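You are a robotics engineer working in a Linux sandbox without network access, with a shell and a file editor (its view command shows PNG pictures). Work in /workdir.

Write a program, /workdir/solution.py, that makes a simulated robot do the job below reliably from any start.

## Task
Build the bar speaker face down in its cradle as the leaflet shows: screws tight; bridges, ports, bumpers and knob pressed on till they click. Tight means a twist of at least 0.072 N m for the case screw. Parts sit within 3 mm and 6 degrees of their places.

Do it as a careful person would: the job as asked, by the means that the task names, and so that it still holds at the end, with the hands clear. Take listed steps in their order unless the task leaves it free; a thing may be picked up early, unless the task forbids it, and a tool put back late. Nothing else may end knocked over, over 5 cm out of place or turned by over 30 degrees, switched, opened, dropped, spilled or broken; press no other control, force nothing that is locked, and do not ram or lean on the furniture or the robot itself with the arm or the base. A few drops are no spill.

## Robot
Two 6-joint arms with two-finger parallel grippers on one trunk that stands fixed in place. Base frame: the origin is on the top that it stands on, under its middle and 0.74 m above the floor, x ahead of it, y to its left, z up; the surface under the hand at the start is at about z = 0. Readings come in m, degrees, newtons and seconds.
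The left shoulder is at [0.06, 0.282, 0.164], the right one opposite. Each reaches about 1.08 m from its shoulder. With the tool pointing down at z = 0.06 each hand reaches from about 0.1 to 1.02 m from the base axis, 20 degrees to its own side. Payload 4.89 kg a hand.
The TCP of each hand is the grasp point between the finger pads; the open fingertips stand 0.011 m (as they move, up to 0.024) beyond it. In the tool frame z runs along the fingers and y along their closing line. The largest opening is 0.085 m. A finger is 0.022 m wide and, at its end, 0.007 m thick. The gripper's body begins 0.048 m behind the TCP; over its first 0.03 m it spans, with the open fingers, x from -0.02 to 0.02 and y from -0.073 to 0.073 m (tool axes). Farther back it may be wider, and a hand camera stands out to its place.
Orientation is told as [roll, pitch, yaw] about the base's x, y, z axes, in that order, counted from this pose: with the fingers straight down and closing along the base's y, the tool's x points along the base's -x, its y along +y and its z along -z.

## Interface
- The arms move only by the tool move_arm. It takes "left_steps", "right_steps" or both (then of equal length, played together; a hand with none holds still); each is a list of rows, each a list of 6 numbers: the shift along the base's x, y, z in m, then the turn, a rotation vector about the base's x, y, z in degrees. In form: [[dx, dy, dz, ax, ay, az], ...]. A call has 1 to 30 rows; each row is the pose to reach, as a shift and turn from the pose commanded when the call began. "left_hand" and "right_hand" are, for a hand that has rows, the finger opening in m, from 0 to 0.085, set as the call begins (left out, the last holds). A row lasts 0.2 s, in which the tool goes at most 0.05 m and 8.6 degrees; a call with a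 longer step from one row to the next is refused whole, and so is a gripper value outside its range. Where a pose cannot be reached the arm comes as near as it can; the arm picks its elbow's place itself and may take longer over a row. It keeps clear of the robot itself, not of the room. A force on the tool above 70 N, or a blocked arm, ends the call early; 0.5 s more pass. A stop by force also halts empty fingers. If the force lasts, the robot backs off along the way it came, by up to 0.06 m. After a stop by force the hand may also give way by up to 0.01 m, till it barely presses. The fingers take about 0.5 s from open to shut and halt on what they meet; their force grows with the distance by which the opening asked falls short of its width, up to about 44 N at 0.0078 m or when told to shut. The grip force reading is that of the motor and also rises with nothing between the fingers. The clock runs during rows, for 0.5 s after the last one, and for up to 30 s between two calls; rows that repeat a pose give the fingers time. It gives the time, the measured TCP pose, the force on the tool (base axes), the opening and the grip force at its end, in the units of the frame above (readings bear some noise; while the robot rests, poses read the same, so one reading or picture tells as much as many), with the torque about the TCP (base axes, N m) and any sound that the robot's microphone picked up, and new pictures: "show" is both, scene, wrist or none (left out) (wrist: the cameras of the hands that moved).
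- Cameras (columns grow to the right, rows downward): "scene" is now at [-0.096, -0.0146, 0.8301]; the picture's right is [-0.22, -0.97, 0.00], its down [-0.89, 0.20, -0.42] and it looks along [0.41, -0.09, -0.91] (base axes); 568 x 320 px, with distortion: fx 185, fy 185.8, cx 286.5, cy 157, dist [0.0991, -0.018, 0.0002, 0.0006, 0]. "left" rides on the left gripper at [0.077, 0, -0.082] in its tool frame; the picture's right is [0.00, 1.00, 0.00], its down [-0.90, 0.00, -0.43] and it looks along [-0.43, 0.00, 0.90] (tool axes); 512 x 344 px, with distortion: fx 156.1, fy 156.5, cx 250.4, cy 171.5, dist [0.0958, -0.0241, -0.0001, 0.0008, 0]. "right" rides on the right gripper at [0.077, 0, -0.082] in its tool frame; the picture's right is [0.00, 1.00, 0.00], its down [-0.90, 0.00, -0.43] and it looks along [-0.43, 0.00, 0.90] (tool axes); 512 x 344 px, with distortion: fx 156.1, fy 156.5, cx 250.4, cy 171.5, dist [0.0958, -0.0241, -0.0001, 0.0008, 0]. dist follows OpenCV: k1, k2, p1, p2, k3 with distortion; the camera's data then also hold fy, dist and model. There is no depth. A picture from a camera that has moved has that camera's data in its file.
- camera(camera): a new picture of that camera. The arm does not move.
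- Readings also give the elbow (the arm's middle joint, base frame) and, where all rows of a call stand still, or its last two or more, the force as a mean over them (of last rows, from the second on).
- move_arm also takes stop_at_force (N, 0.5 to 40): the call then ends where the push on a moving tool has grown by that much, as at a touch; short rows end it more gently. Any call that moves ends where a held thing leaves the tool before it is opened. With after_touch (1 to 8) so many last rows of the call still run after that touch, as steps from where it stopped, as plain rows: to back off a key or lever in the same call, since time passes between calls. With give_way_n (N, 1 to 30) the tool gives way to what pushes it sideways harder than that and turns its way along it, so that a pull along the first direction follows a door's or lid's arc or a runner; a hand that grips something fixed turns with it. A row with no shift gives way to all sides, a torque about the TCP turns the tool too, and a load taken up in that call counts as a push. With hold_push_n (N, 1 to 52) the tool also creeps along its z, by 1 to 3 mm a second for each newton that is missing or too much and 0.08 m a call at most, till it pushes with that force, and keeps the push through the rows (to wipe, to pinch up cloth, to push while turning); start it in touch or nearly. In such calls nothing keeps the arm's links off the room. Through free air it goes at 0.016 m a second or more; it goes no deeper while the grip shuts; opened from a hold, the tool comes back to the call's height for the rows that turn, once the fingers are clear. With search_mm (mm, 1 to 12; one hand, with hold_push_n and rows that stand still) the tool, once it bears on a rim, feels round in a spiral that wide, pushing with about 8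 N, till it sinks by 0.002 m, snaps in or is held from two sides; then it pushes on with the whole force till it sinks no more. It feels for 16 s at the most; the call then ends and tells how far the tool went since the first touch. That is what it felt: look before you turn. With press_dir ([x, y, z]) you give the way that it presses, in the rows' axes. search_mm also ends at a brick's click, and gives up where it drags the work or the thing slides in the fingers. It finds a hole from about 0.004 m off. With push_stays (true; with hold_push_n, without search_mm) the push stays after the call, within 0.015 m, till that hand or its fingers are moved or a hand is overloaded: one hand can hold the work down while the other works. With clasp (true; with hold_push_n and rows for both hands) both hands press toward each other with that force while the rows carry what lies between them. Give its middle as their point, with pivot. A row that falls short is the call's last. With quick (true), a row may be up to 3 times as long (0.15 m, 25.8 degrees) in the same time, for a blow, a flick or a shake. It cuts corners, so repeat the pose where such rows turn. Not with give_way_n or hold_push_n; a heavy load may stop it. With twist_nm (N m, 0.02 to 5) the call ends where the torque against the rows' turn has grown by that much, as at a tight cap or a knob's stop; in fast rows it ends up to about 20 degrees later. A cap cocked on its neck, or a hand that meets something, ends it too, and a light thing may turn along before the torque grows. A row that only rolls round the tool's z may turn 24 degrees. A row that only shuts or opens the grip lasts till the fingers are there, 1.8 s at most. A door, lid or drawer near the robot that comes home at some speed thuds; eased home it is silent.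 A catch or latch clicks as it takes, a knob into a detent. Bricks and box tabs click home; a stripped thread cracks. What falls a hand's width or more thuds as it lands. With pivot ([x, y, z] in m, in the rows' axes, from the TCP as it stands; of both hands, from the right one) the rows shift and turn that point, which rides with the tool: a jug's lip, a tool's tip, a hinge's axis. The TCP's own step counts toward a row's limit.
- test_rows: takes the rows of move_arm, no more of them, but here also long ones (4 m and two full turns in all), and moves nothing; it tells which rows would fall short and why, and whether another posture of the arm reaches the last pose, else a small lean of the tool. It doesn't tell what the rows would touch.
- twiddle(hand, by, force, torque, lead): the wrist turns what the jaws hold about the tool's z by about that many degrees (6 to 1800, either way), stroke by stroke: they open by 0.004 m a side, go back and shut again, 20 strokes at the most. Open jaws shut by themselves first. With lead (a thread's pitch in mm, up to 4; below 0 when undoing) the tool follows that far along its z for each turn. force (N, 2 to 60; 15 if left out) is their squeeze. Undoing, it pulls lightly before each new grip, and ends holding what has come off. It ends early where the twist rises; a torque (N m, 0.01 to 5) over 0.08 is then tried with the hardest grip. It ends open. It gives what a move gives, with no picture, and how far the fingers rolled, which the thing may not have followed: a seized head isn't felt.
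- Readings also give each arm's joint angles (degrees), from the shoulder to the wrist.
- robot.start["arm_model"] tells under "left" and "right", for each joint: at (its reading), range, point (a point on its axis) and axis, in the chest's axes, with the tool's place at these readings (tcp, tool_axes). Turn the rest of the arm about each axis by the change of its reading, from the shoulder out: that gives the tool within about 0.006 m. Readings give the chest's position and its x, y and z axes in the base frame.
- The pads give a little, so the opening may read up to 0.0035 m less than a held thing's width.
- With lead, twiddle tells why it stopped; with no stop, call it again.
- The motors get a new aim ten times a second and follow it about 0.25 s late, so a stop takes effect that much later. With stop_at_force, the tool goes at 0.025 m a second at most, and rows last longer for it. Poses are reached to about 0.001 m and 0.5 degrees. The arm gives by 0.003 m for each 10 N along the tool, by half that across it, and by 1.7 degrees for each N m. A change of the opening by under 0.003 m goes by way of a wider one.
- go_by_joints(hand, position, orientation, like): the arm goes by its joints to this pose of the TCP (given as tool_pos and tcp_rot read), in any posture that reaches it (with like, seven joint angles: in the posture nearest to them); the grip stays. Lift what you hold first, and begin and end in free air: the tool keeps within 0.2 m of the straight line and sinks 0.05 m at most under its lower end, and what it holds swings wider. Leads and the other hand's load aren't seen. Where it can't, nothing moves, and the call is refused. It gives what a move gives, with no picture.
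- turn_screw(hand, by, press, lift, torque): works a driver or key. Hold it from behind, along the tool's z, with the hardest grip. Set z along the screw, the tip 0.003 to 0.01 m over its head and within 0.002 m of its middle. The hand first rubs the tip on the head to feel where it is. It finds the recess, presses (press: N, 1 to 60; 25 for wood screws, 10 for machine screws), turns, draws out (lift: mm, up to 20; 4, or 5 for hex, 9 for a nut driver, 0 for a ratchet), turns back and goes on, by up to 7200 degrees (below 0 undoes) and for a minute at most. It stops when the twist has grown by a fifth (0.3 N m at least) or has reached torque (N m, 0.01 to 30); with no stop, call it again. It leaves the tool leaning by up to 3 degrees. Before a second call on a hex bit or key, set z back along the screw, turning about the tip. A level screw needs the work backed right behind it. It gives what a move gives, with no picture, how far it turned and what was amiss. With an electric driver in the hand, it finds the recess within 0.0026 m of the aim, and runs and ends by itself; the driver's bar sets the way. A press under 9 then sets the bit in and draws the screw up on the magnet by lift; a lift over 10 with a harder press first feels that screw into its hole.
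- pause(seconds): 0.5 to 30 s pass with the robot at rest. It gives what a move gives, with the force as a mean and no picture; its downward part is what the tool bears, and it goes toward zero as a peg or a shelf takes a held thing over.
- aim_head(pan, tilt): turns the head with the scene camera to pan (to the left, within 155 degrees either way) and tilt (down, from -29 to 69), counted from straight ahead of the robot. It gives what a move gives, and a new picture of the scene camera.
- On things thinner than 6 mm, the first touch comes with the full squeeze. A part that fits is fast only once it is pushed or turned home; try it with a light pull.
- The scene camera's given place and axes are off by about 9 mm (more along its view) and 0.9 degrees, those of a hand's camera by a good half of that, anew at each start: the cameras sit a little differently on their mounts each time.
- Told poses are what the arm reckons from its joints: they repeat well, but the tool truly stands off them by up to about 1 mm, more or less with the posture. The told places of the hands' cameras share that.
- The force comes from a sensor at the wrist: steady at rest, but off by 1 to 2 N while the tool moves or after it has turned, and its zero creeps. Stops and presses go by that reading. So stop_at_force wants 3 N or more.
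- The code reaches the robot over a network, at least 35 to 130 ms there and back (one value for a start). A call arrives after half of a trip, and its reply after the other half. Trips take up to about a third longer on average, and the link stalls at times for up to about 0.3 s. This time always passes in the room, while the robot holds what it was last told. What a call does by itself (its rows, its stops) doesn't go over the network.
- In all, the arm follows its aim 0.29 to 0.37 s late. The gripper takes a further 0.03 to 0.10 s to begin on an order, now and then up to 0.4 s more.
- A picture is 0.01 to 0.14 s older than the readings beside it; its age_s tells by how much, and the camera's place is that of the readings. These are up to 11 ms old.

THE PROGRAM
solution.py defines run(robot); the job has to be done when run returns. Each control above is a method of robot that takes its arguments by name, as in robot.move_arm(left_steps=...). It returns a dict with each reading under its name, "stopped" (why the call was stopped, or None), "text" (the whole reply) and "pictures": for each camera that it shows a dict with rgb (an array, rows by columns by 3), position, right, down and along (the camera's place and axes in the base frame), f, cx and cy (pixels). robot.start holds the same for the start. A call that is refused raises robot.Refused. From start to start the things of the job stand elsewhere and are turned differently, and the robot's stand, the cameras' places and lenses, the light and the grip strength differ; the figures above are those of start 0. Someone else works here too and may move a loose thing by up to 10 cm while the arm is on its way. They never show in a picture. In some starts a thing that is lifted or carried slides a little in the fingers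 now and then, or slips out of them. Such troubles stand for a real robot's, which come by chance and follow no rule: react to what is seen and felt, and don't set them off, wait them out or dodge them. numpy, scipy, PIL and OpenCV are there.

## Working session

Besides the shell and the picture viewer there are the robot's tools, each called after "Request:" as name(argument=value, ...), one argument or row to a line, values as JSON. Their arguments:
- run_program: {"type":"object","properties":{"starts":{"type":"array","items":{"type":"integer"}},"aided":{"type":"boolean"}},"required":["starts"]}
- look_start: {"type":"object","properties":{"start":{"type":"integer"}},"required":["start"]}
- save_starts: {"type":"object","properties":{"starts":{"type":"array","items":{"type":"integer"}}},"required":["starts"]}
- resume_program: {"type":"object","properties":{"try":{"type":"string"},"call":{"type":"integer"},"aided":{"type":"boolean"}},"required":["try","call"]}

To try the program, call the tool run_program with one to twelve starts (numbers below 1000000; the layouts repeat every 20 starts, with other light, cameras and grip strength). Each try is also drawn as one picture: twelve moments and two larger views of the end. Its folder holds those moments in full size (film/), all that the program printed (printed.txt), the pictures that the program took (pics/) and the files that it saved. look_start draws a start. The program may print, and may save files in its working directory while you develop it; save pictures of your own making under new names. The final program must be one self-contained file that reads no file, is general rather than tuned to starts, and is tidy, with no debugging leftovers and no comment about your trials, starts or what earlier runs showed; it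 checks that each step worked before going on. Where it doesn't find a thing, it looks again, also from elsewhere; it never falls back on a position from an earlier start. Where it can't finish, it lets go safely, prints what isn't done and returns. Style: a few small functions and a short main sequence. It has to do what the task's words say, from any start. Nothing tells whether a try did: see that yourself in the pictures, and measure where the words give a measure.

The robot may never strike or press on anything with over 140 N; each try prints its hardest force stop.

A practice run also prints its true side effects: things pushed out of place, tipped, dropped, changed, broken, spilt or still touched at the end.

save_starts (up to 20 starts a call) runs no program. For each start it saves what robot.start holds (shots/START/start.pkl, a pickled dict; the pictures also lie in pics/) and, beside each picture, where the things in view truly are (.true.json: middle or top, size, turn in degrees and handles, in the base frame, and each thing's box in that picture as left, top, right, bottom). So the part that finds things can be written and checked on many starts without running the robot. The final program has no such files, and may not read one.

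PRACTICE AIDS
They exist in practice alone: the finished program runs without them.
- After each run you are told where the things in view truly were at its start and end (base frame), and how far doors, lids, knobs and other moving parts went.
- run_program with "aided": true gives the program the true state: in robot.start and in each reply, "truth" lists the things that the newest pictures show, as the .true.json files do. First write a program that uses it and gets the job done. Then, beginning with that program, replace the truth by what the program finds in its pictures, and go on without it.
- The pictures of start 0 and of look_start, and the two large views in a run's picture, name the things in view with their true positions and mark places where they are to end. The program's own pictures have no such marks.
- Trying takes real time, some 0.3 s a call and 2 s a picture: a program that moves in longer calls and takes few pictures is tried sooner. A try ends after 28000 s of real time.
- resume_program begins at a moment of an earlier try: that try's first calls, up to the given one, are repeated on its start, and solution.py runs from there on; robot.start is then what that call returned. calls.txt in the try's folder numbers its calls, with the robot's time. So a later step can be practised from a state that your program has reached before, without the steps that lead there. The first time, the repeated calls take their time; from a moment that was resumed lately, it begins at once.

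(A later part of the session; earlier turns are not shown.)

```bash
cd /workdir && cat src/60_worker* src/70_handling*
```

```text
# ---------------------------------------------------------------- getting about

ROOM, LEAST_ROOM = 12.0, 4.0
CLUTTER = 65.0          # about how high the things on the mat get

# Where the camera goes to look over the bench: distance and bearing from the arm's axis, height and pitch.
FIRST_SURVEY = [(300, -85, 260, 20), (290, -38, 260, 20), (290, 10, 260, 20), (290, 58, 260, 20),
                (400, 25, 280, 0), (370, -5, 280, -5), (410, -32, 280, 0)]
CLOSER_SURVEY = [(400, -75, 220, 5), (220, -105, 220, 30), (220, -60, 220, 30), (220, -15, 220, 30), (220, 35, 220, 30),
                 (340, 40, 220, 10), (470, 15, 230, 5), (540, 0, 240, 5), (540, -16, 240, 5), (560, -30, 240, 5),
                 (400, -15, 220, 10), (480, -50, 230, 5)]

# The height of the TCP and the pitches of the hand, the best first, for looking at one place.
WIDELY, CLOSELY = (145, (25, 0, -25, 45)), (LOW, (-25, 0, 25, 45))


@dataclass
class Load:
    kind: Kind
    pose: np.ndarray        # in the hand's frame
    width: float
    origin: np.ndarray      # where it was picked up
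    rest: float             # the tilt at which it can be set down


class Worker:
    """The robot at the bench: one arm works while the other is parked."""

    def __init__(self, robot):
        readings = dict(robot.start)
        self.arms = [Arm(robot, side, readings) for side in ("right", "left")]
        self.arm = None
        self.load = None
        self.bench = Bench()

    def gap_to_robot(self, arm, pose, bulk):
        """How far these balls keep off the mast, the arm's own shoulder and the parked arm."""
        limbs = [link for a in self.arms for link in (a.limbs(pose)[:3] if a is arm else a.limbs(a.parked)[:5])]
        return min(gap_between(bulk, np.vstack(limbs)), np.min(distance(MAST, bulk[:, :3]) - bulk[:, 3]))

    def room(self, arm, pose, load=None):
        """The gap that the robot does not watch by itself: to wall and leaflet, under the wrist, around a long load."""
        bulk = arm.bulk(pose)
        gap = min(z - radius for *_, z, radius in bulk[len(HAND_POINTS):]) - CLUTTER
        if load and load.kind in HALVES:
            part = balls(apply(pose @ load.pose, load.kind.points[::2]))
            bulk, gap = np.vstack([bulk, part]), min(gap, self.gap_to_robot(arm, pose, part))
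        return min(gap, np.min(self.bench.room(bulk[:, :3]) - bulk[:, 3]))

    def allows(self, arm, pose, load=None):
        return arm.in_range(pose) and self.room(arm, pose, load) > LEAST_ROOM

    def suits(self, arm, pose, room=LEAST_ROOM):
        return (arm.in_range(pose) and self.room(arm, pose) > room
                and all(self.gap_to_robot(arm, p, arm.bulk(p)) > 12 + 2 * room for p in (pose, at_height(pose, TRAVEL))))

    def routes(self, arm, start, goal, load):
        """The ways with room to the goal: straight, along a lane in front of the leaflet, or high over everything."""
        room = min(ROOM, self.room(arm, start, load) - 2, self.room(arm, goal, load) - 2)
        ways = [(TRAVEL, [])]
        for cradle, ahead in itertools.product(self.bench.built[:1], (0, 40, 80)):
            x, y = cradle.pose[:2, 3] + (ahead, 0)
            turn = [(x, y, start), (x, y, goal)]
            ways += [(TRAVEL, turn), (TRAVEL, [(x + 40, start[1, 3], start)] + turn)]
        ways += [(HIGH, []), (HIGH, [(*arm.hub[:2, 3], pose) for pose in (start, goal)])]
        for height, places in ways + [(LOW, [])] * (load is None):
            up, over = (at_height(pose, max(pose[2, 3], height)) for pose in (start, goal))
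            stops = [start, up, *(frame(x, y, height, yaw=angles(pose)[2]) for x, y, pose in places), over, goal]
            route = [pose for a, b in zip(stops, stops[1:]) for pose in arm.way(a, b)]
            if all(pose[2, 3] < min(height, TRAVEL) - 1 or self.room(arm, pose, load) > room for pose in route):
                yield route

    def travel(self, goal, gap=None, then=()):
        """Goes to the goal if it and the poses after it can be reached; tells whether it did."""
        arm = self.arm
        if all(self.allows(arm, pose, self.load) for pose in [goal, *then]):
            for route in self.routes(arm, arm.pose, goal, self.load):
                if arm.can_follow(route, then):
                    arm.follow(route, gap, rest=1)
                    return True
        return False

    def use(self, arm):
        if arm is not self.arm:
            if self.arm:
                if not self.travel(self.arm.hub):
                    raise Trouble(f"the {self.arm.side} arm finds no way back")
                self.arm.move(self.arm.parked)
            self.arm = arm
            if arm:
                arm.move(arm.hub)

    def look_from(self, poses):
        return [self.arm.look() for pose in poses if self.room(self.arm, pose) > ROOM and self.travel(pose, 85)]

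    def survey(self, stations):
        arm = self.arm
        return self.look_from(camera_at(*arm.around(radius, bearing), z, arm.sign * bearing, pitch)
                              for radius, bearing, z, pitch in stations)

    def calibrate(self):
        """Finds the cradle, and how the camera really sits on the hand by looking at the cradle from all sides."""
        arm = self.arm
        views = self.look_from([camera_at(280, 0, 330, 0, 15)])
        cradle = find_cradle(views)
        x, y = cradle[:2, 3]
        ahead = self.look_from([camera_at(x - 10, y, 250, 0, -20)])
        near = x, y + arm.sign * 127
        heading = arm.heading(frame(*near))
        yaws = heading + np.clip(np.sort(wrap(np.arange(45, 360, 90) - heading)), -150, 150)
        views += self.look_from([frame(x, y - arm.sign * 100, TRAVEL, yaw=-arm.sign * 90)] + [frame(*near, 150, yaw=a) for a in yaws])
        for yaw in yaws[::-1]:
            arm.move(frame(*near, 75, yaw=yaw), rest=1)
            views.append(arm.look())

        def place(values):
            arm.mount = CAMERA @ frame(*values[:6])
            for view in views + ahead:
                view.pose = view.hand @ arm.mount
            return cradle @ frame(*values[6:8], yaw=values[8])

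        found = fit(CRADLE, place, [6, 6, 6, 0.6, 0.6, 0.6, 10, 10, 2], views, (16, 12, 8, 5, 3, 1.5, 1.5))
        log("calibrated", arm.side, found.values, found.support)
        if found.support < 0.6:
            raise Trouble("the cradle was not found")
        self.bench.built = self.bench.built or [Thing(CRADLE, turned(found.pose, 180 * (found.pose[0, 1] < 0)))]
        arm.offset = (self.bench.built[0].pose - found.pose)[:3, 3]
        return views[:1] + ahead

    def get_ready(self):
        for arm in self.arms:
            for pose in (at_height(arm.pose, HIGH), at_height(arm.hub, HIGH), arm.parked):
                arm.move(pose)
        views = []
        for arm in self.arms:
            self.use(arm)
            views += self.calibrate() + self.survey(FIRST_SURVEY)
        self.bench.find_bounds(views)
        self.bench.take_in(views, sure=True)

    def stations(self, arm, place, height, pitches):
        """Poses of the hand from which its camera sees the place, one for each side that has room."""
        for bearing in range(0, 360, 45):
            for pitch, twist in itertools.product(pitches, (0, 45, -45, 90, -90, 135, -135)):
                pose = frame(0, 0, height, 0, pitch, arm.heading(frame(*place)) + twist)
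                x, y, z = (pose @ CAMERA)[:3, 3] - place
                pose = frame(*apply(frame(-x, -y, yaw=bearing), (z / 2, 0, 0))) @ pose
                right, down, depth = apply(inverse(pose @ CAMERA), place)
                if abs(right) < 0.8 * depth and -0.7 * depth < down < 0.05 * depth and self.suits(arm, pose, ROOM):
                    yield pose
                    break

    def views_of(self, place, way):
        choices = [(arm, list(self.stations(arm, place, *way))) for arm in self.arms]
        arm, poses = max(choices, key=lambda choice: min(len(choice[1]), 5) + 1.5 * (choice[0] is self.arm))
        self.use(arm)
        return self.look_from(poses[::1 + len(poses) // 6])

    def look_for(self, kind, views, centre, radius):
        """Takes in the views and looks closely at what may be a new part of this kind; tells whether there is one."""
        before = len(self.bench.known)
        if views:
            self.bench.take_in(views)
        if kind in HALVES:
            return len(self.bench.known) > before
        leads = self.bench.leads(kind, views, centre, radius)
        return any(self.bench.identify(kind, place, self.views_of(place, CLOSELY)) for place in leads)

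    def look_around(self, kind, *places):
        """Looks for a part that has gone, around one place after the other."""
        return any(self.look_for(kind, self.views_of(place, WIDELY), place, 220) for place in np.multiply(places, (1, 1, 0)))

    def find(self, kind):
        """A loose part of this kind; looks over the bench again if none is known."""
        arms = sorted(self.arms, key=lambda arm: arm is not self.arm)
        surveys = [([], self.arm), *itertools.product((CLOSER_SURVEY, FIRST_SURVEY), arms)]
        while not (things := [t for t in self.bench.loose if t.kind is kind and t.sure]):
            if not surveys:
                raise Trouble(f"no {kind.name} was found")
            stations, arm = surveys.pop(0)
            log("survey for", kind.name, arm.side, len(stations))
            self.use(arm)
            self.look_for(kind, self.survey(stations), self.arm.pose[:3, 3], np.inf)
        return things[0]


# ---------------------------------------------------------------- picking up and setting down

RELEASE = 4.0                   # how much wider than a part the fingers open to let it go
HOVER = 45.0
LEANS = [0, 20, 32, 45, -18]
FULL_LEAN, ROLL = 60, 81        # a hand that grips with this lean can right a toppled part by so much

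# The hand's pose in the part's frame as it comes and once it has shut: fingers that come askew turn the part.
Hold = namedtuple("Hold", "cost arm opening width reach hand rest final")


def hand_on(grip, lean):
    """The hand's pose in the part's frame; a leaning hand grips with the lower corners of its pads."""
    corner = np.sign(lean)
    return frame(grip.x, grip.y, grip.tip, yaw=grip.yaw) @ frame(2 * corner, pitch=lean) @ frame(-11 * corner, 0, fingertip(grip.width))


def crowding(worker, arm, pose, gap, obstacles):
    """A cost for coming close to other things, to the robot itself and to the ends of the arm's range."""
    clearance = distance(hand_solids(gap), apply(inverse(pose), obstacles)).min(initial=99)
    grounded = apply(pose, [(*corner, -fingertip(gap)) for corner in corners(0, 0, 22, gap + 14)])[:, 2].min() < 0
    cramp = 35 - min(35, worker.room(arm, pose) + 10, *(worker.gap_to_robot(arm, p, arm.bulk(p)) for p in (pose, raised(pose, 70))))
    strain = abs(arm.twist(pose)) / 90 + np.linalg.norm(arm.span(pose)) / 150
    return 2 * max(0, 5 - clearance) + 50 * (clearance < 1 or grounded) + cramp ** 2 / 40 + strain


def hands_on(thing):
    """Each grip and lean, with the hand's pose in the part's frame and the tilt at which the part can be set down."""
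    kind = thing.kind
    if not is_toppled(thing.pose):
        for grip, lean in itertools.product(kind.grips, [0] if kind in HALVES else LEANS):
            yield grip, lean, hand_on(grip, lean), 0
        return
    tipped = max(kind.toppled, key=lambda t: kind.resting((0, 0, 0), 0, t)[2, :3] @ thing.pose[2, :3])
    lying = kind.resting((0, 0, 0), 0, tipped)
    if kind in HALVES:
        x, _, z = apply(lying, (0, 0, 11.5))
        grips = [(Grip(x, 0, z + 28, yaw, 23), 0, tipped / 2) for yaw in (90, -90)]
    else:
        z = apply(lying, kind.waist)[2]
        tip = max(0.6, z - 12)
        grips = [(Grip((z - tip) / np.tan(np.radians(FULL_LEAN)) - 4.5, 0, tip, 0, kind.size), FULL_LEAN, max(0, tipped - ROLL))]
        grips += [(Grip(x, 0, tip, yaw, width, 45 + abs(x)), lean, tipped)
                  for yaw, width in zip(range(0, 360, 90), [kind.size, kind.points[:, 2].max()] * 2)
                  for x in ((0, -6, 6) if yaw % 180 == 0 else [0] * (tipped == 90)) for lean in LEANS]
    for grip, lean, rest in grips:
        yield grip, lean, inverse(lying) @ hand_on(grip, lean), rest


def holds_for(worker, thing, targets):
    """The ways to grip a part; from a final one it can be set on one of the targets."""
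    kind, obstacles, toppled = thing.kind, worker.bench.obstacles(thing.pose), is_toppled(thing.pose)
    turns = [0] if toppled and tilt(thing.pose) < 160 else range(0, 360, kind.period or 15)
    skews = [0, 22, -22, 45, -45] if kind.period == 180 and not toppled else [0]
    for arm, (grip, lean, hand, rest) in itertools.product(worker.arms, hands_on(thing)):
        final = grip.final and not rest and (lean == 0 or kind is SCREW) and any(worker.suits(arm, t @ hand) for t in targets)
        for turn, skew in itertools.product(turns, skews):
            reach = frame(yaw=turn + skew) @ hand
            opening = min(85, (grip.width + 22 * abs(np.sin(np.radians(skew)))) / np.cos(np.radians(skew)) + kind.spare)
            if worker.allows(arm, thing.pose @ reach):
                cost = crowding(worker, arm, thing.pose @ reach, opening, obstacles) + (abs(lean) + abs(skew)) / 5
                cost += 20 * (skew != 0 or not final) + grip.cost
                yield Hold(cost, arm, opening, grip.width, reach, hand, rest, final and skew == 0)


def over(thing, hand):
    """Where the hand starts to go down on a part."""
    return raised(thing.pose @ hand, HOVER) if is_toppled(thing.pose) else thing.pose @ raised(hand, HOVER)


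def approach(worker, thing, targets):
    """Brings a hand over the part; gives the hold that it is set for."""
    holds = list(holds_for(worker, thing, targets))
    while holds:
        hold = min(holds, key=lambda h: h.cost + 2 * (h.arm is not worker.arm))
        holds = [h for h in holds if h.arm is not hold.arm or h.hand is not hold.hand or h.reach[:3, 1] @ hold.reach[:3, 1] < 0.95]
        pose, load = thing.pose @ hold.reach, Thing(thing.kind, inverse(hold.hand))
        if thing.kind not in HALVES or hold.rest or any(any(worker.routes(hold.arm, pose, t @ hold.hand, load)) for t in targets):
            worker.use(hold.arm)
            then = [over(thing, hold.reach), pose, at_height(pose, TRAVEL)]
            if any(worker.travel(at_height(pose @ frame(z=back), TRAVEL), hold.width + 50, then) for back in (70, 0)):
                log("hold", thing.kind.name, thing.pose[:2, 3].round(), hold.arm.side, "cost %.1f" % hold.cost, angles(pose)[1:].round(), hold.final)
                return hold
    worker.bench.loose.sort(key=lambda t: t is thing)
    raise Trouble(f"the {thing.kind.name} is out of reach")


def look_again(worker, thing, support):
    """Notes the exact place of a part; if it has gone, looks around for it."""
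    view = worker.arm.look()
    worker.bench.bare |= chart([view], [MAT])[0] > 0
    found = fit_level(thing.kind, thing.pose, [view])
    log("seen", thing.kind.name, found.values, "sup %.2f" % found.support)
    if found.support < support or apart(found.pose, thing.pose) > 7:
        lose_track(worker, thing)
    thing.pose = found.pose


def lose_track(worker, thing):
    worker.bench.loose.remove(thing)
    worker.look_around(thing.kind, thing.middle)
    raise Trouble(f"the {thing.kind.name} is not where it was")


def is_holding(arm, width):
    return max(0.75 * width - 1, width - 4.5) < arm.gap < width + 1.5 and arm.read("grasp_force") > 3


def pick_up(worker, thing, targets):
    """Grips a part; tells whether it can go to one of the targets in this hold."""
    _, arm, opening, width, reach, hand, rest, final = approach(worker, thing, targets)
    look_again(worker, thing, 0.3)
    arm.move(over(thing, reach), rest=1)
    look_again(worker, thing, 0.4)
    arm.grip(opening)
    if arm.feel_down(thing.pose @ reach, 5) > 2.5:
        log("MET SOMETHING")
        lose_track(worker, thing)
    arm.grip(width - thing.kind.squeeze)
    log("gripped", arm.gap, arm.read("grasp_force"))
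    if not is_holding(arm, width):
        arm.grip(opening)
        log("MISSED")
        lose_track(worker, thing)
    x, _, z = (inverse(arm.pose) @ thing.pose @ reach)[:3, 3]
    worker.load = Load(thing.kind, frame(x, 0, z) @ inverse(hand), width, thing.pose, rest)
    worker.bench.loose.remove(thing)
    worker.bench.bare |= gap_to([thing], BENCH + (0, 0, 1)) < 16
    log("in hand", in_hand(worker.load, arm.look()))
    return final


def in_hand(load, view):
    pads = frame(z=5 - fingertip(load.width))
    found = fit(load.kind, lambda v: view.hand @ pads @ frame(v[0], v[1], v[2], 0, v[3], v[4]) @ inverse(pads) @ load.pose, [2, 1, 2, 4, 1], [view])
    return found.values.round(1), round(found.support, 2)


def carry(worker, targets):
    """Brings the load over the handiest of the targets; gives that one, or None if there is no way."""
    arm, hand, obstacles = worker.arm, inverse(worker.load.pose), worker.bench.obstacles(targets[0])
    for target in sorted(targets, key=lambda t: crowding(worker, arm, t @ hand, worker.load.width + RELEASE, obstacles)):
        if worker.travel(raised(target @ hand, HOVER), then=[target @ hand]):
            return target
    return None


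def let_go(worker):
    arm, load = worker.arm, worker.load
    pose = arm.pose @ load.pose
    arm.grip(load.width + RELEASE)
    worker.load = None
    arm.move(arm.pose @ frame(z=HOVER), step=20)
    return pose


def free_targets(worker):
    """For one free place after the other, the poses there that suit the load; a long part goes back where it lay."""
    arm, load, bench = worker.arm, worker.load, worker.bench
    if load.kind in HALVES:
        home = bench.homes[load.kind]
        yield [load.kind.resting(home[:3, 3], angles(home)[2] + yaw, load.rest) for yaw in (90, -90)]
        return
    for place in bench.free_places(np.r_[arm.around(400, -30), 0]):
        if np.linalg.norm(place[:2] - arm.axis) > NEAREST + 40 and place[0] < bench.built[0].pose[0, 3] + 140:
            targets = [load.kind.resting(place, yaw, load.rest) for yaw in range(0, 360, 30)]
            if load.rest:
                hand, obstacles = next(hands_on(Thing(load.kind, targets[0])))[2], bench.obstacles(targets[0])
                targets = [t for t in targets if crowding(worker, arm, t @ hand, 85, obstacles) < 8]
            if targets:
                yield targets


def set_aside(worker):
    """Sets the load on a free place where it is easy to grip."""
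    arm, load = worker.arm, worker.load
    for targets in free_targets(worker):
        target = carry(worker, targets)
        if target is not None:
            arm.feel_down(raised(target @ inverse(load.pose), -4), 10)
            pose = frame(*(let_go(worker) - target)[:2, 3]) @ target
            log("set aside", target[:2, 3], load.rest)
            if is_toppled(load.origin):
                worker.look_around(load.kind, apply(pose, load.kind.waist))
            else:
                worker.bench.loose.insert(0, Thing(load.kind, pose))
            return
    raise Trouble(f"there is no free place for the {load.kind.name}")


def recover(worker):
    """Frees the hand after a trouble, and looks for a part that has slipped out of it."""
    arm, load = worker.arm, worker.load
    if load and not is_holding(arm, load.width):
        log("LOST", load.kind.name, load.origin[:2, 3], arm.pose[:3, 3], arm.gap)
        arm.grip(load.width)
        worker.load = None
        here, back = arm.pose[:3, 3], (load.origin - arm.pose)[:3, 3]
        worker.look_around(load.kind, here + 60 * unit(back), here + 0.8 * back)
    elif load:
        set_aside(worker)
```

```bash
cd /workdir && cat src/80_build* src/90_main*; cat build.sh; cat dev/e12.py
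```

```text
# ---------------------------------------------------------------- building

# Where a part sits on its host, the point of it that the fingertips press on, whether it clicks,
# and how far above its place it is let go because the fingers have no room to follow.
Seat = namedtuple("Seat", "kind host place z top clicks early", defaults=[False, 0])

STEPS = [
    Seat(HOUSING, CRADLE, (0, 0), 12, (-30, 0, 2.5)),
    *(Seat(MESH, HOUSING, place, 2.5, (0, 0, 1.7), early=10) for place in DRIVER_PLACES),
    *(Seat(DRIVER, HOUSING, place, 8.5, (0, 0, 24)) for place in DRIVER_PLACES),
    *(Seat(BRIDGE, HOUSING, place, 33, (0, 0, 8), True) for place in DRIVER_PLACES),
    Seat(BOARD, HOUSING, (38, 0), 9, (-13, 6, 19.5)),
    Seat(CELL, HOUSING, (-30, 0), 2.5, (0, 0, 19)),
    Seat(SHELL, HOUSING, (0, 0), 23.4, (-5, 0, 38)),
    *(Seat(SCREW, SHELL, place, 11.5, (0, 0, 20), early=4) for place in SCREW_PLACES),
    *(Seat(BUMPER, SHELL, place, 22.3, (0, 0, 12), True) for place in BUMPER_PLACES),
    *(Seat(PORT, SHELL, place, 8.3, (0, 0, 22), True) for place in PORT_PLACES),
    Seat(KNOB, SHELL, KNOB_PLACE, 24.3, (0, 0, 15), True),
]

REGRIPS = 6
SEATED = 2.0            # how far above its place a part may feel
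HEAD_WIDTH, HEAD_HEIGHT = 9.0, 4.0
OFF_HEAD = 16.0         # the opening that clears a screw's head
TURNING_GRIP = 31.0     # N; with this the fingers slip on a tight screw before its thread suffers
BEARING_PUSH = 50.0     # N; and so they do with this push on its head
TIGHT, TOO_TIGHT = 0.072, 0.18      # N m
PECKS = [(0.6 * np.sqrt(k + 0.8), 137.5 * k) for k in range(1, 21)]     # where to try for a screw's hole


def bring(worker, seat, host):
    """Fetches a part and holds it over its seat; gives the pose that it is to have there."""
    step = 45 if seat.kind in (SCREW, BUMPER, PORT, KNOB) else seat.kind.period or 180
    targets = [host.pose @ frame(*seat.place, seat.z, yaw=yaw) for yaw in range(0, 360, step)]
    target = None
    for _ in range(REGRIPS):
        if pick_up(worker, worker.find(seat.kind), targets):
            target = carry(worker, targets)
            break
        set_aside(worker)
    if target is None:
        raise Trouble(f"the {seat.kind.name} cannot be brought to its seat")
    view = worker.arm.look()
    log("at seat", in_hand(worker.load, view), worker.arm.gap, angles(view.hand)[2].round())
    if host.kind is SHELL:
        others = [Thing(seat.kind, view.hand @ worker.load.pose)] + [t for t in worker.bench.built if t is not host]
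        found = fit(SHELL, lambda v: host.pose @ frame(v[0], v[1], yaw=v[2]), [1.5, 1.5, 0.4], [view], (4, 2.5, 1.5), others)
        log("host", found.values, float(found.support))
        if found.support > 0.6:
            return found.pose @ inverse(host.pose) @ target
    return target


def lower(worker, seat, target):
    """Feels the load into its seat."""
    arm, clicks = worker.arm, worker.arm.clicks
    goal = raised(target @ inverse(worker.load.pose), seat.early)

    def is_in():
        return arm.clicks > clicks or arm.pose[2, 3] < goal[2, 3] + SEATED or not is_holding(arm, worker.load.width)

    arm.feel_down(raised(goal, 0 if seat.early else -5), *{HOUSING: [43], SHELL: [43], SCREW: [14, 1.0]}.get(seat.kind, [22]))
    log("touch", (arm.pose - goal)[:3, 3], arm.clicks - clicks)
    if seat.kind is SCREW:
        for radius, bearing in PECKS:       # dragged over the shell it would tip in the fingers
            if not is_in():
                spot = frame(*apply(frame(yaw=bearing), (radius, 0, 0))) @ goal
                arm.follow([raised(arm.pose, 2.5), at_height(spot, arm.pose[2, 3] + 2.5)])
                arm.feel_down(spot, 20, 1.0)
                log("peck", radius, bearing, (arm.pose - goal)[:3, 3])
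    else:
        for options in ({}, {"search_mm": 4}):
            if not is_in():
                arm.press(12, **options)
                log("press", options, (arm.pose - goal)[:3, 3], arm.clicks - clicks)
    if not is_in():
        raise Trouble(f"the {seat.kind.name} did not go in")


def feel(arm, point):
    """Shuts the fingers and feels for the top of something at this point; tells how much higher it is."""
    pose = frame(*point, yaw=angles(arm.pose)[2]) @ frame(z=fingertip(0))
    arm.move(at_height(pose, max(arm.pose[2, 3], pose[2, 3] + 15)))
    arm.grip(0)
    return arm.feel_down(raised(pose, -4), 10) - 4


def press_home(arm, seat, target, clicks):
    """Presses on a part that was let go till it is down or has clicked; tells how far above its place it is."""
    height = feel(arm, apply(target, seat.top))
    level = arm.pose[2, 3] - height
    for force in (15, 30, 48):
        if height > -3 and (arm.clicks == clicks if seat.clicks else height > SEATED and force < 20):
            arm.press(force)
            height = arm.pose[2, 3] - level
            log("pressed", force, height)
    log("top", height, arm.clicks - clicks)
    arm.move(raised(arm.pose, 20))
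    return height


def take_back(worker, arm, load, hand):
    """Grips again a part that was let go at this pose of the hand."""
    worker.use(arm)
    if worker.travel(raised(hand, HOVER), load.width + RELEASE + 2):
        arm.feel_down(hand, 15)
        arm.grip(load.width - load.kind.squeeze)
        worker.load = load


def install(worker, seat):
    host = next(t for t in worker.bench.built if t.kind is seat.host)
    target = bring(worker, seat, host)
    arm, load, clicks = worker.arm, worker.load, worker.arm.clicks
    lower(worker, seat, target)
    hand = arm.pose
    let_go(worker)
    if seat.kind is SCREW:
        stand_over(worker, target)
    height = press_home(worker.arm, seat, target, clicks)
    if not -3 < height < SEATED + 0.5 or seat.clicks and arm.clicks == clicks:
        take_back(worker, arm, load, hand)
        raise Trouble(f"the {seat.kind.name} does not sit in its place")
    worker.bench.built.append(Thing(seat.kind, target))


def stand_over(worker, screw):
    """Brings an upright hand over a screw, wound back as far as there is room; gives the yaws of its stroke."""
    spot = frame(*screw[:3, 3] + (0, 0, 35))
    arms = sorted(worker.arms, key=lambda arm: arm is not worker.arm)
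    for (first, last), arm in itertools.product([(152, -152), (152, -40), (40, -152), (96, -96), (60, -60)], arms):
        yaws = arm.heading(spot) + np.linspace(first, last, int((first - last) / 23.5) + 2)
        arc = [turned(spot, yaw) for yaw in yaws]
        if all(worker.suits(arm, pose) for pose in arc):
            worker.use(arm)
            if worker.travel(raised(arc[0], 30), then=arc):
                return yaws
    raise Trouble("there is no room to turn the screw")


def stroke(arm, arc, gap, **options):
    """Grips a screw's head, turns it along the arc, lets go and goes back; tells whether its twist ended the turn."""
    stopped = arm.play(arc[:1] * 3 + arc, gap, **options)["stopped"]
    arm.grip(OFF_HEAD)
    reached = np.argmin([abs(arm.twist(pose) - arm.twist(arm.pose)) for pose in arc])
    arm.follow(arm.way(arm.pose, arc[reached]) + arc[:reached][::-1])
    return bool(stopped) and "torque" in stopped


def run_down(arm, arc):
    """Turns a screw with the fingertips until its head meets the shell."""
    arm.move(arc[0], 0, rest=5)
    gap = HEAD_WIDTH * max(0, 1 - TURNING_GRIP / max(1, arm.read("grasp_force")))
    log("run down", arm.side, len(arc), float(arm.read("grasp_force")))
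    for turns in np.arange(0, 8.5, (arm.twist(arc[0]) - arm.twist(arc[-1])) / 360):
        stroke(arm, arc, gap)
        if turns > 4.5:
            arm.grip(0)
            if stroke(arm, [turned(arc[0], -1.5 * k) for k in range(9)], 0, twist_nm=0.6 * TIGHT):
                log("down after", turns)
                return


def bear_and_turn(arm, head):
    """Pushes on a screw's head with the shut fingers and turns till they slip; tells the twist that is left."""
    arm.move(raised(head, 1))
    arm.press(BEARING_PUSH)
    arc = [turned(arm.pose, -6 * k) for k in range(20)]
    stopped = arm.play(arc, hold_push_n=BEARING_PUSH, press_dir=DOWN, twist_nm=TOO_TIGHT)["stopped"]
    twist = arm.read("moment")[2]
    arm.move(raised(arm.pose, 25))
    log("bear", twist, arm.read("moment")[2], stopped and stopped[:60])
    return TOO_TIGHT if stopped and "torque" in stopped else twist - arm.read("moment")[2]


def tighten(worker, seat):
    """Tightens the screw that was set in last."""
    screw = worker.bench.built[-1].pose
    yaws = stand_over(worker, screw)
    arm = worker.arm
    arm.grip(OFF_HEAD)
    arm.feel_down(raised(arm.pose, -34), 12, 1.2)
    hole = np.r_[screw[:2, 3], arm.pose[2, 3] - fingertip(OFF_HEAD)]
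    run_down(arm, [frame(*hole + (0, 0, fingertip(HEAD_WIDTH) + 0.4), yaw=yaw) for yaw in yaws])
    height = feel(arm, hole + (0, 0, HEAD_HEIGHT))
    log("head", height)
    if abs(height) < 1.5:
        head, twists = arm.pose, []
        for _ in range(8):
            twists.append(bear_and_turn(arm, head))
            if len(twists) > 1 and min(twists[-2:]) > TIGHT:
                log("twist", np.round(twists, 2))
                print(f"A screw is down and withstands {twists[-1]:.2f} N m.")
                return
    raise Trouble(f"the {seat.kind.name} is not tight")


# ---------------------------------------------------------------- the job

def insist(worker, step, seat, attempts=7):
    """Does a step, starting it afresh after each trouble."""
    for left in reversed(range(attempts)):
        try:
            log("=====", step.__name__, seat.kind.name)
            if left < attempts - 1:
                recover(worker)
            return step(worker, seat)
        except Trouble as trouble:
            log("TROUBLE", trouble)
            if not left or worker.arm.knocks > 1:
                raise


def withdraw(worker):
    """Sets down what the hand still holds and parks the arm."""
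    try:
        if worker.arm:
            recover(worker)
        worker.use(None)
    except Trouble as trouble:
        print(f"The hand is not clear: {trouble}")


def run(robot):
    worker, steps = Worker(robot), list(STEPS)
    try:
        worker.get_ready()
        while steps:
            insist(worker, install, steps[0])
            if steps[0].kind is SCREW:
                insist(worker, tighten, steps[0], 2)
            steps.pop(0)
        print("The speaker is built.")
    except (Trouble, robot.Refused) as trouble:
        print(f"Stopped because {trouble}. Not done: {', '.join(seat.kind.name for seat in steps)}.")
    withdraw(worker)
#!/bin/bash
# build.sh dev/eX.py : development build;  build.sh : final build
cd /workdir
if [ -n "$1" ]; then cat src/[1-9]*.py dev/hook.py $1 > solution.py; else cat src/[1-9]*.py | grep -v '^ *log(' > solution.py; fi
python -c "import solution"; wc -l solution.py
_run = run
def run(robot):
    try: _run(Spy(robot))
    except Exception: log('CRASH', traceback.format_exc()); print('CRASH')
```

```bash
cd /workdir && for s in 116 117; do echo "=== $s"; cut -c1-220 runs/029_start$s/log.txt; done
```

```text
=== 116
[36 62s] calibrated right [ 6.94 -2.59  4.28 -0.19 -0.42 -0.32 -3.86 -2.52  0.01] 0.9829193
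[90 136s] calibrated left [-2.97  0.56 -5.77 -0.02 -0.02  0.12  3.93  1.73 -0.03] 0.98531574
[111 157s] half front housing 1.05 [444.27   3.59   0.  ] [  0.    -0.   -88.39]
[111 157s] half rear shell 1.21 [ 399.12 -274.44    0.  ] [ 0.   -0.   -0.68]
[111 157s] ===== drop front housing
[113 165s] hold front housing [444.   4.] left cost 8.6 [ -0. -88.] True
[114 165s] seen front housing [-0.1  -0.07  0.05] sup 0.81
[116 166s] seen front housing [-0.15 -0.27 -0.06] sup 0.92
[120 173s] gripped 42.9 22.8
[121 173s] in hand (array([ 0.2,  0. , -0.8,  0.4, -0. ]), 0.95)
[124 178s] LOST front housing [444.02   3.25] [398.85   5.9  124.7 ] 48.8
[137 196s] half front housing 1.2 [405.52   1.42   0.  ] [  0.    -0.   -88.44]
[137 196s] TRUTH [('front housing', [0.406, 0.001, 0.022], 0, None)]
[137 196s] ===== drop front housing
[139 200s] hold front housing [406.   1.] left cost 8.4 [ -0. -88.] True
[140 200s] seen front housing [-0.01 -0.06 -0.08] sup 0.86
[142 202s] seen front housing [-0.08 -0.24 -0.01] sup 0.94
[146 209s] gripped 42.9 22.3
[147 209s] in hand (array([-0.1, -1.9,  3. , -1.2, -1.2]), 0.89)
[150 213s] LOST front housing [405.43   1.12] [410.25  10.1  125.  ] 48.8
[163 232s] half front housing 1.17 [407.88   7.01   0.  ] [  0.    -0.   -88.06]
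[163 232s] TRUTH [('front housing', [0.408, 0.007, 0.022], 0, None)]
[163 232s] ===== install front housing
[165 235s] hold front housing [408.   7.] left cost 8.4 [ -0. -88.] True
[166 235s] seen front housing [ 0.21 -0.59 -0.09] sup 0.80
[168 237s] seen front housing [ 0.03  0.03 -0.01] sup 0.90
[172 244s] gripped 42.9 21.9
[173 244s] in hand (array([ 0.3, -0. , -0.5,  0.2, -0.1]), 1.0)
[176 247s] at seat (array([ 0.4,  0.1, -0.8,  0.5, -0. ]), 0.89) 42.9 -90.0
[178 253s] touch [0.67 0.48 0.4 ] 0
[184 263s] top -0.2 0
[185 264s] ===== drop rear shell
[191 279s] hold rear shell [ 399. -274.] right cost 2.5 [-0. -1.] True
[192 279s] seen rear shell [-0.05 -0.2  -0.05] sup 1.00
[194 280s] seen rear shell [ 0.05 -0.22  0.  ] sup 0.95
[198 287s] gripped 40.2 22.3
[199 287s] in hand (array([ 0.5, -0.1, -0.2,  0.1,  0.4]), 1.0)
[202 292s] LOST rear shell [ 399.12 -274.86] [ 349.5 -110.4  126.6] 46.4
[215 309s] half rear shell 1.12 [ 349.41 -118.9    31.45] [ -7.21   9.12 -43.01]
[215 309s] TRUTH [('rear shell', [0.354, -0.119, 0.051], 11, None)]
[215 309s] ===== drop rear shell
[217 314s] hold rear shell [ 349. -119.] right cost 3.8 [  9. -43.] True
[218 314s] seen rear shell [ 0.22 -0.18 -0.02] sup 0.98
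[220 316s] seen rear shell [-0.   -0.25 -0.04] sup 0.96
[224 323s] gripped 40.2 22.4
[225 323s] in hand (array([-0.3, -0.1,  0.4,  0.2,  0. ]), 0.96)
[228 327s] LOST rear shell [ 349.63 -119.33] [328.1 -50.1 126.8] 46.4
[241 341s] half rear shell 1.15 [330.39 -50.33  35.41] [  0.07   0.15 -52.8 ]
[241 341s] TRUTH [('rear shell', [0.331, -0.05, 0.055], 0, None)]
[241 341s] ===== install rear shell
[243 352s] hold rear shell [330. -50.] right cost 4.1 [ -0. 127.] True
[244 352s] seen rear shell [ 0.07 -0.46 -0.05] sup 0.91
[246 353s] seen rear shell [-0.12  0.32  0.04] sup 0.92
[250 360s] gripped 40.2 21.6
[251 360s] in hand (array([ 0.5,  0.1,  0.3, -0.6, -0.4]), 0.71)
[254 363s] at seat (array([ 0.5,  0.3, -0.2,  0.5, -0.1]), 0.99) 40.2 90.0
[256 369s] touch [-0.38  0.12  0.02] 0
[262 379s] top -0.3 0
[263 380s] ===== drop screw
[265 386s] hold screw [ 389. -513.] right cost 2.7 [ -0. -75.] True
[266 386s] seen screw [-0.65  0.78 -0.  ] sup 1.00
[268 388s] seen screw [ 0.22 -0.18 -0.  ] sup 1.00
[272 395s] gripped 9.0 21.3
[273 395s] in hand (array([-0.6, -0.1, -0.7,  0.8,  0. ]), 1.0)
[277 399s] LOST screw [ 389.01 -512.22] [ 380.  -485.   125.1] 14.8
[302 427s] TRUE [('case screw', array([ 380., -484.,   10.]), 0)]
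[302 427s] identify screw [ 380. -484.   18.] 4 score 1.30 [ 380.  -483.9   18. ] tilt 0
[302 427s] TRUTH [('case screw', [0.38, -0.484, 0.01], 0, None), ('case screw', [0.124, -0.303, 0.01], 0, None), ('cross screwdriver', [0.432, -0.395, 0.015], 0, None), ('screw block', [0.24, -0.385, 0.009], 0, None)]
[302 427s] ===== install screw
[304 433s] hold screw [ 380. -484.] right cost 2.2 [  0. -30.] True
[305 433s] seen screw [ 0.23 -0.16  0.  ] sup 1.00
[307 435s] seen screw [-0.53  0.08 -0.  ] sup 0.85
[311 442s] gripped 9.0 20.9
[312 442s] in hand (array([-0.4, -0.2, -0.4,  0.2, -0. ]), 0.9)
[315 447s] at seat (array([-0.3, -0.6, -0.3,  1. , -0. ]), 0.67) 9.0 45.0
[315 447s] host [-0.32  0.02  0.03] 0.99
[317 453s] touch [ 0.08 -0.29  0.2 ] 0
[326 468s] top -1.0 0
=== 117
[36 59s] calibrated right [-0.11 -0.64  1.07  0.25 -0.25 -0.21  3.86 -2.29 -0.01] 0.9836334
[90 130s] calibrated left [-4.34  1.51 -0.98  0.42  0.43  0.01  4.08 -2.21 -0.05] 0.9876923
[111 150s] half front housing 1.05 [443.66  29.11   0.  ] [  0.    -0.   -92.42]
[111 150s] half rear shell 1.2 [ 398.51 -276.7     0.  ] [ 0.   -0.   -2.37]
[111 150s] ===== drop front housing
[113 158s] hold front housing [444.  29.] left cost 8.5 [ -0. -92.] True
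[114 158s] seen front housing [-0.11 -0.19  0.13] sup 0.71
[116 160s] seen front housing [-0.03 -0.46 -0.14] sup 0.84
[120 167s] gripped 42.8 22.5
[121 167s] in hand (array([-0.1, -0. , -1.2,  0.8, -0.1]), 0.97)
[124 171s] LOST front housing [443.51  28.46] [370.12  28.71 124.9 ] 48.8
[137 189s] half front housing 0.9 [ 473.88 -217.32   41.52] [-88.23  -0.67  -2.81]
[149 226s] TRUTH [('front housing', [0.481, 0.014, 0.022], 180, None)]
[149 226s] ===== drop front housing
[155 240s] hold front housing [ 474. -217.] right cost 27.0 [-1. -3.] False
[156 240s] seen front housing [ 0.02 -0.12  0.56] sup 0.39
[158 242s] seen front housing [-0.03 -0.47  0.51] sup 0.39
[170 262s] half front housing 0.82 [ 221.68 -576.26   70.95] [-136.11    2.1  -178.18]
[170 262s] TROUBLE the front housing is not where it was
[170 262s] ===== install front housing
[172 275s] hold front housing [ 222. -576.] right cost 27.5 [-2.  2.] False
[173 275s] seen front housing [ 0.27 -0.85  0.76] sup 0.23
[182 288s] half front housing 0.48 [ 135.87 -146.34   66.44] [110.42  -5.3   57.8 ]
[182 288s] TROUBLE the front housing is not where it was
[182 288s] ===== install front housing
[182 288s] survey for front housing right 0
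[182 288s] survey for front housing right 12
[216 320s] half front housing 0.67 [ 695.07 -474.68   71.38] [-66.74  -4.81 -95.03]
[216 320s] survey for front housing left 12
[254 368s] half front housing 0.39 [467.96 -51.92  52.42] [-6.27  1.51 83.35]
[254 368s] survey for front housing right 7
[279 412s] half front housing 0.74 [482.37  56.08  58.55] [  3.5    5.05 -93.13]
[279 412s] survey for front housing left 7
[304 460s] half front housing 0.68 [697.45 383.84  57.79] [60.22 -1.25 91.34]
[304 460s] TROUBLE no front housing was found
[304 460s] ===== install front housing
[304 460s] survey for front housing left 0
[304 460s] survey for front housing left 12
[338 502s] half front housing 0.4 [513.82  90.6   52.38] [ 93.07   1.06 -89.92]
[338 502s] survey for front housing right 12
[376 550s] half front housing 0.71 [ 692.94 -471.03   64.86] [-58.84  -2.53 -92.68]
[376 550s] survey for front housing left 7
[401 596s] half front housing 0.58 [696.75 420.82  67.07] [69.3  -2.58 92.87]
[401 596s] survey for front housing right 7
[426 648s] half front housing 0.68 [ 752.46 -355.56   15.47] [65.11  5.08 83.57]
[426 648s] TROUBLE no front housing was found
[426 648s] GAVE UP no front housing was found
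```

```bash
cd /workdir && for s in 118 119; do echo "=== $s"; cut -c1-170 runs/029_start$s/log.txt | grep -v "seen\|in hand\|gripped"; done
```

```text
=== 118
[38 60s] calibrated right [-3.21  2.6   9.63 -0.47  0.55 -0.65  0.42  6.53 -0.1 ] 0.9967213
[94 134s] calibrated left [-5.37 -3.48  9.18 -0.27  0.31  0.04  3.96 -2.13 -0.08] 0.9824
[115 154s] half front housing 1.14 [436.53 -88.33   0.  ] [  0.    -0.   -91.36]
[115 154s] half rear shell 1.24 [ 369.35 -374.95    0.  ] [ 0.   -0.    6.68]
[115 154s] ===== drop knob
[117 163s] hold knob [424. 153.] left cost 23.0 [ -0. -19.] False
[129 177s] LOST knob [424.14 153.01] [364.16  74.65 124.7 ] 31.6
[154 213s] NOT FOUND
[154 213s] ===== drop port
[200 237s] hold port [142. 315.] right cost 28.5 [-18. 105.] False
[212 251s] LOST port [141.91 315.58] [191.6 202.9 124.9] 33.1
[236 284s] TRUE [('bass port', array([195., 160.,  11.]), 73)]
[236 284s] identify port [193. 163.  18.] 4 score 1.27 [202.6 161.5  13.7] tilt 73
[242 302s] hold port [186. 157.] left cost 35.0 [60. 15.] False
[256 322s] set aside [400. 156.] 0
[280 356s] TRUE [('bass port', array([400., 156.,  11.]), 0)]
[280 356s] identify port [401. 156.  18.] 4 score 1.38 [400.6 155.6  18. ] tilt 0
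[280 356s] UPRIGHT [400.61 155.56  18.  ]
[280 356s] ===== drop bumper
[282 363s] hold bumper [476. 221.] left cost 23.1 [ -0. -10.] False
[294 377s] LOST bumper [476.51 221.1 ] [484.66 234.85 125.5 ] 26.4
[319 411s] TRUE [('rubber bumper', array([406., 192.,   6.]), 0)]
[319 411s] identify bumper [407. 192.   8.] 4 score 1.43 [406.6 191.3   8.5] tilt 0
[319 411s] UPRIGHT [406.55 191.3    8.5 ]
[319 411s] ===== drop driver
[323 424s] hold driver [151.  15.] left cost 24.0 [  -0. -161.] False
[335 441s] LOST driver [150.58  15.31] [178.86  11.45 125.2 ] 42.4
[357 464s] TRUE [('bar driver', array([116.,  90.,  12.]), 0)]
[357 464s] identify driver [117.  90.   3.] 3 score 1.57 [116.8  89.4   3. ] tilt 0
[357 464s] UPRIGHT [116.79  89.41   3.  ]
[357 464s] ===== drop cell pack
[359 470s] hold cell pack [390. 389.] left cost 22.8 [-0. 73.] False
[371 485s] LOST cell pack [390.29 388.73] [364.96 287.85 124.9 ] 43.2
[396 516s] TRUE [('blue cell pack', array([243., 262.,  10.]), 0)]
[396 516s] identify cell pack [244. 262.   9.] 4 score 1.23 [243.6 261.5   9.5] tilt 0
[396 516s] UPRIGHT [243.59 261.47   9.5 ]
[396 516s] ===== drop port
[398 526s] hold port [401. 156.] left cost 23.3 [ -0. -60.] False
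[410 540s] LOST port [398.73 155.49] [375.56  93.15 124.6 ] 33.1
[435 578s] TRUE [('sound board', array([410., 251.,  24.]), 0)]
[435 578s] identify port [412. 236.   4.] 4 score 0.62 [410.1 242.5  18. ] tilt 0
[450 599s] TRUE [('bass port', array([498.,  68.,  11.]), 180)]
[450 599s] identify port [500.  67.  13.] 5 score 1.06 [497.9  67.2   4. ] tilt 180
[452 609s] hold port [498.  67.] left cost 81.9 [ 0. -0.] False
[466 629s] set aside [400. 348.] 180
[490 659s] TRUE [('bass port', array([399., 349.,  11.]), 180)]
[490 659s] identify port [396. 348.  18.] 4 score 1.31 [400.1 348.7   4. ] tilt 180
[492 668s] hold port [400. 349.] left cost 34.4 [ 60. 120.] False
[500 676s] TROUBLE there is no free place for the port
[500 676s] TROUBLE2 there is no free place for the port
[502 692s] ===== drop knob
[502 692s] survey for knob left 0
[516 711s] identify knob [517. 422.   7.] 4 score 1.02 [511.5 417.1  13. ] tilt 90
[518 716s] hold knob [505. 419.] left cost 68.4 [  0. -19.] False
[530 732s] LOST knob [505.27 419.4 ] [485.76 368.35 124.8 ] 31.9
[557 773s] identify knob [539. 392.   7.] 4 score 1.54 [540.  391.5   8. ] tilt 180
[559 781s] hold knob [540. 392.] left cost 35.3 [ 60. 136.] False
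[567 790s] TROUBLE there is no free place for the knob
[567 790s] TROUBLE2 there is no free place for the knob
=== 119
[36 58s] calibrated right [-4.35 -5.72  5.78 -0.24 -0.01 -0.12  3.75 -2.43  0.02] 0.9858934
[90 127s] calibrated left [ 4.   -5.21 -9.39 -0.19  0.04  0.54 -7.93 -6.23  0.  ] 0.9891135
[111 147s] half front housing 1.13 [427.17  61.33   0.  ] [  0.   -0.  -88.3]
[111 147s] half rear shell 1.26 [ 370.43 -295.59    0.  ] [ 0.   -0.   -0.06]
[111 147s] ===== drop knob
[113 156s] hold knob [415. 436.] left cost 22.4 [-0. 27.] False
[125 170s] LOST knob [414.44 435.75] [400.2  413.12 125.  ] 32.0
[150 201s] TRUE [('ribbed knob', array([408., 345.,   8.]), 180)]
[150 201s] identify knob [408. 346.  13.] 4 score 1.52 [407.9 345.6   8. ] tilt 180
[152 211s] hold knob [408. 346.] left cost 34.7 [ 60. 106.] False
[160 219s] TROUBLE there is no free place for the knob
[160 219s] TROUBLE2 there is no free place for the knob
[162 232s] ===== drop port
[164 236s] hold port [290. 440.] left cost 26.0 [20. 51.] False
[176 248s] LOST port [289.55 440.25] [279.2  350.42 124.9 ] 33.2
[195 272s] TRUE [('bass port', array([263., 338.,  11.]), 0)]
[195 272s] identify port [263. 343.  18.] 3 score 1.38 [262.8 338.6  18. ] tilt 0
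[195 272s] UPRIGHT [262.79 338.56  18.  ]
[195 272s] ===== drop bumper
[197 277s] hold bumper [293. 492.] left cost 26.1 [20. 52.] False
[209 291s] LOST bumper [293.14 492.61] [290.9  324.92 125.1 ] 26.0
[228 311s] TRUE [('steel mesh disc', array([239., 374.,   3.]), 0), ('rubber bumper', array([244., 387.,   8.]), 0)]
[228 311s] identify bumper [244. 386.  11.] 3 score 1.37 [243.6 386.8   8.5] tilt 0
[228 311s] UPRIGHT [243.55 386.79   8.5 ]
[228 311s] ===== drop driver
[230 316s] hold driver [123. 114.] left cost 22.3 [ -0. -70.] False
[242 331s] LOST driver [122.78 113.94] [172.3   69.92 125.4 ] 42.0
[264 354s] TRUE [('bar driver', array([159.,  71.,  12.]), 0)]
[264 354s] identify driver [158.  71.   3.] 4 score 1.60 [158.2  71.3   3. ] tilt 0
[264 354s] UPRIGHT [158.2   71.27   3.  ]
[264 354s] ===== drop cell pack
[264 354s] survey for cell pack left 0
[264 354s] survey for cell pack left 12
[310 402s] TRUE [('blue cell pack', array([407., 292.,  10.]), 0)]
[310 402s] identify cell pack [407. 301.  10.] 4 score 1.24 [406.8 292.8   9.5] tilt 0
[312 407s] hold cell pack [407. 293.] left cost 23.4 [ 0. 87.] False
[324 422s] LOST cell pack [406.74 293.14] [377.7  243.52 125.4 ] 43.2
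[349 454s] TRUE [('blue cell pack', array([358., 258.,  10.]), 0)]
[349 454s] identify cell pack [358. 258.  10.] 4 score 1.21 [358.1 258.4   9. ] tilt 1
[349 454s] UPRIGHT [358.08 258.36   9.05]
[349 454s] ===== drop port
[351 462s] hold port [504. 283.] left cost 23.5 [ -0. -35.] False
[363 478s] LOST port [503.71 283.25] [423.4  157.72 125.2 ] 32.8
[388 516s] NOT FOUND
[388 516s] ===== drop knob
[388 516s] survey for knob left 0
[402 537s] TRUE [('ribbed knob', array([408., 344.,   8.]), 180)]
[402 537s] identify knob [408. 344.   7.] 4 score 1.52 [408.1 343.5   8. ] tilt 180
[404 546s] hold knob [408. 344.] left cost 34.4 [ 60. 121.] False
[410 553s] MET SOMETHING
[434 584s] TRUE [('ribbed knob', array([408., 344.,   8.]), 180)]
[434 584s] identify knob [408. 344.   7.] 4 score 1.54 [407.7 343.9   8. ] tilt 180
[434 584s] TROUBLE the knob is not where it was
```

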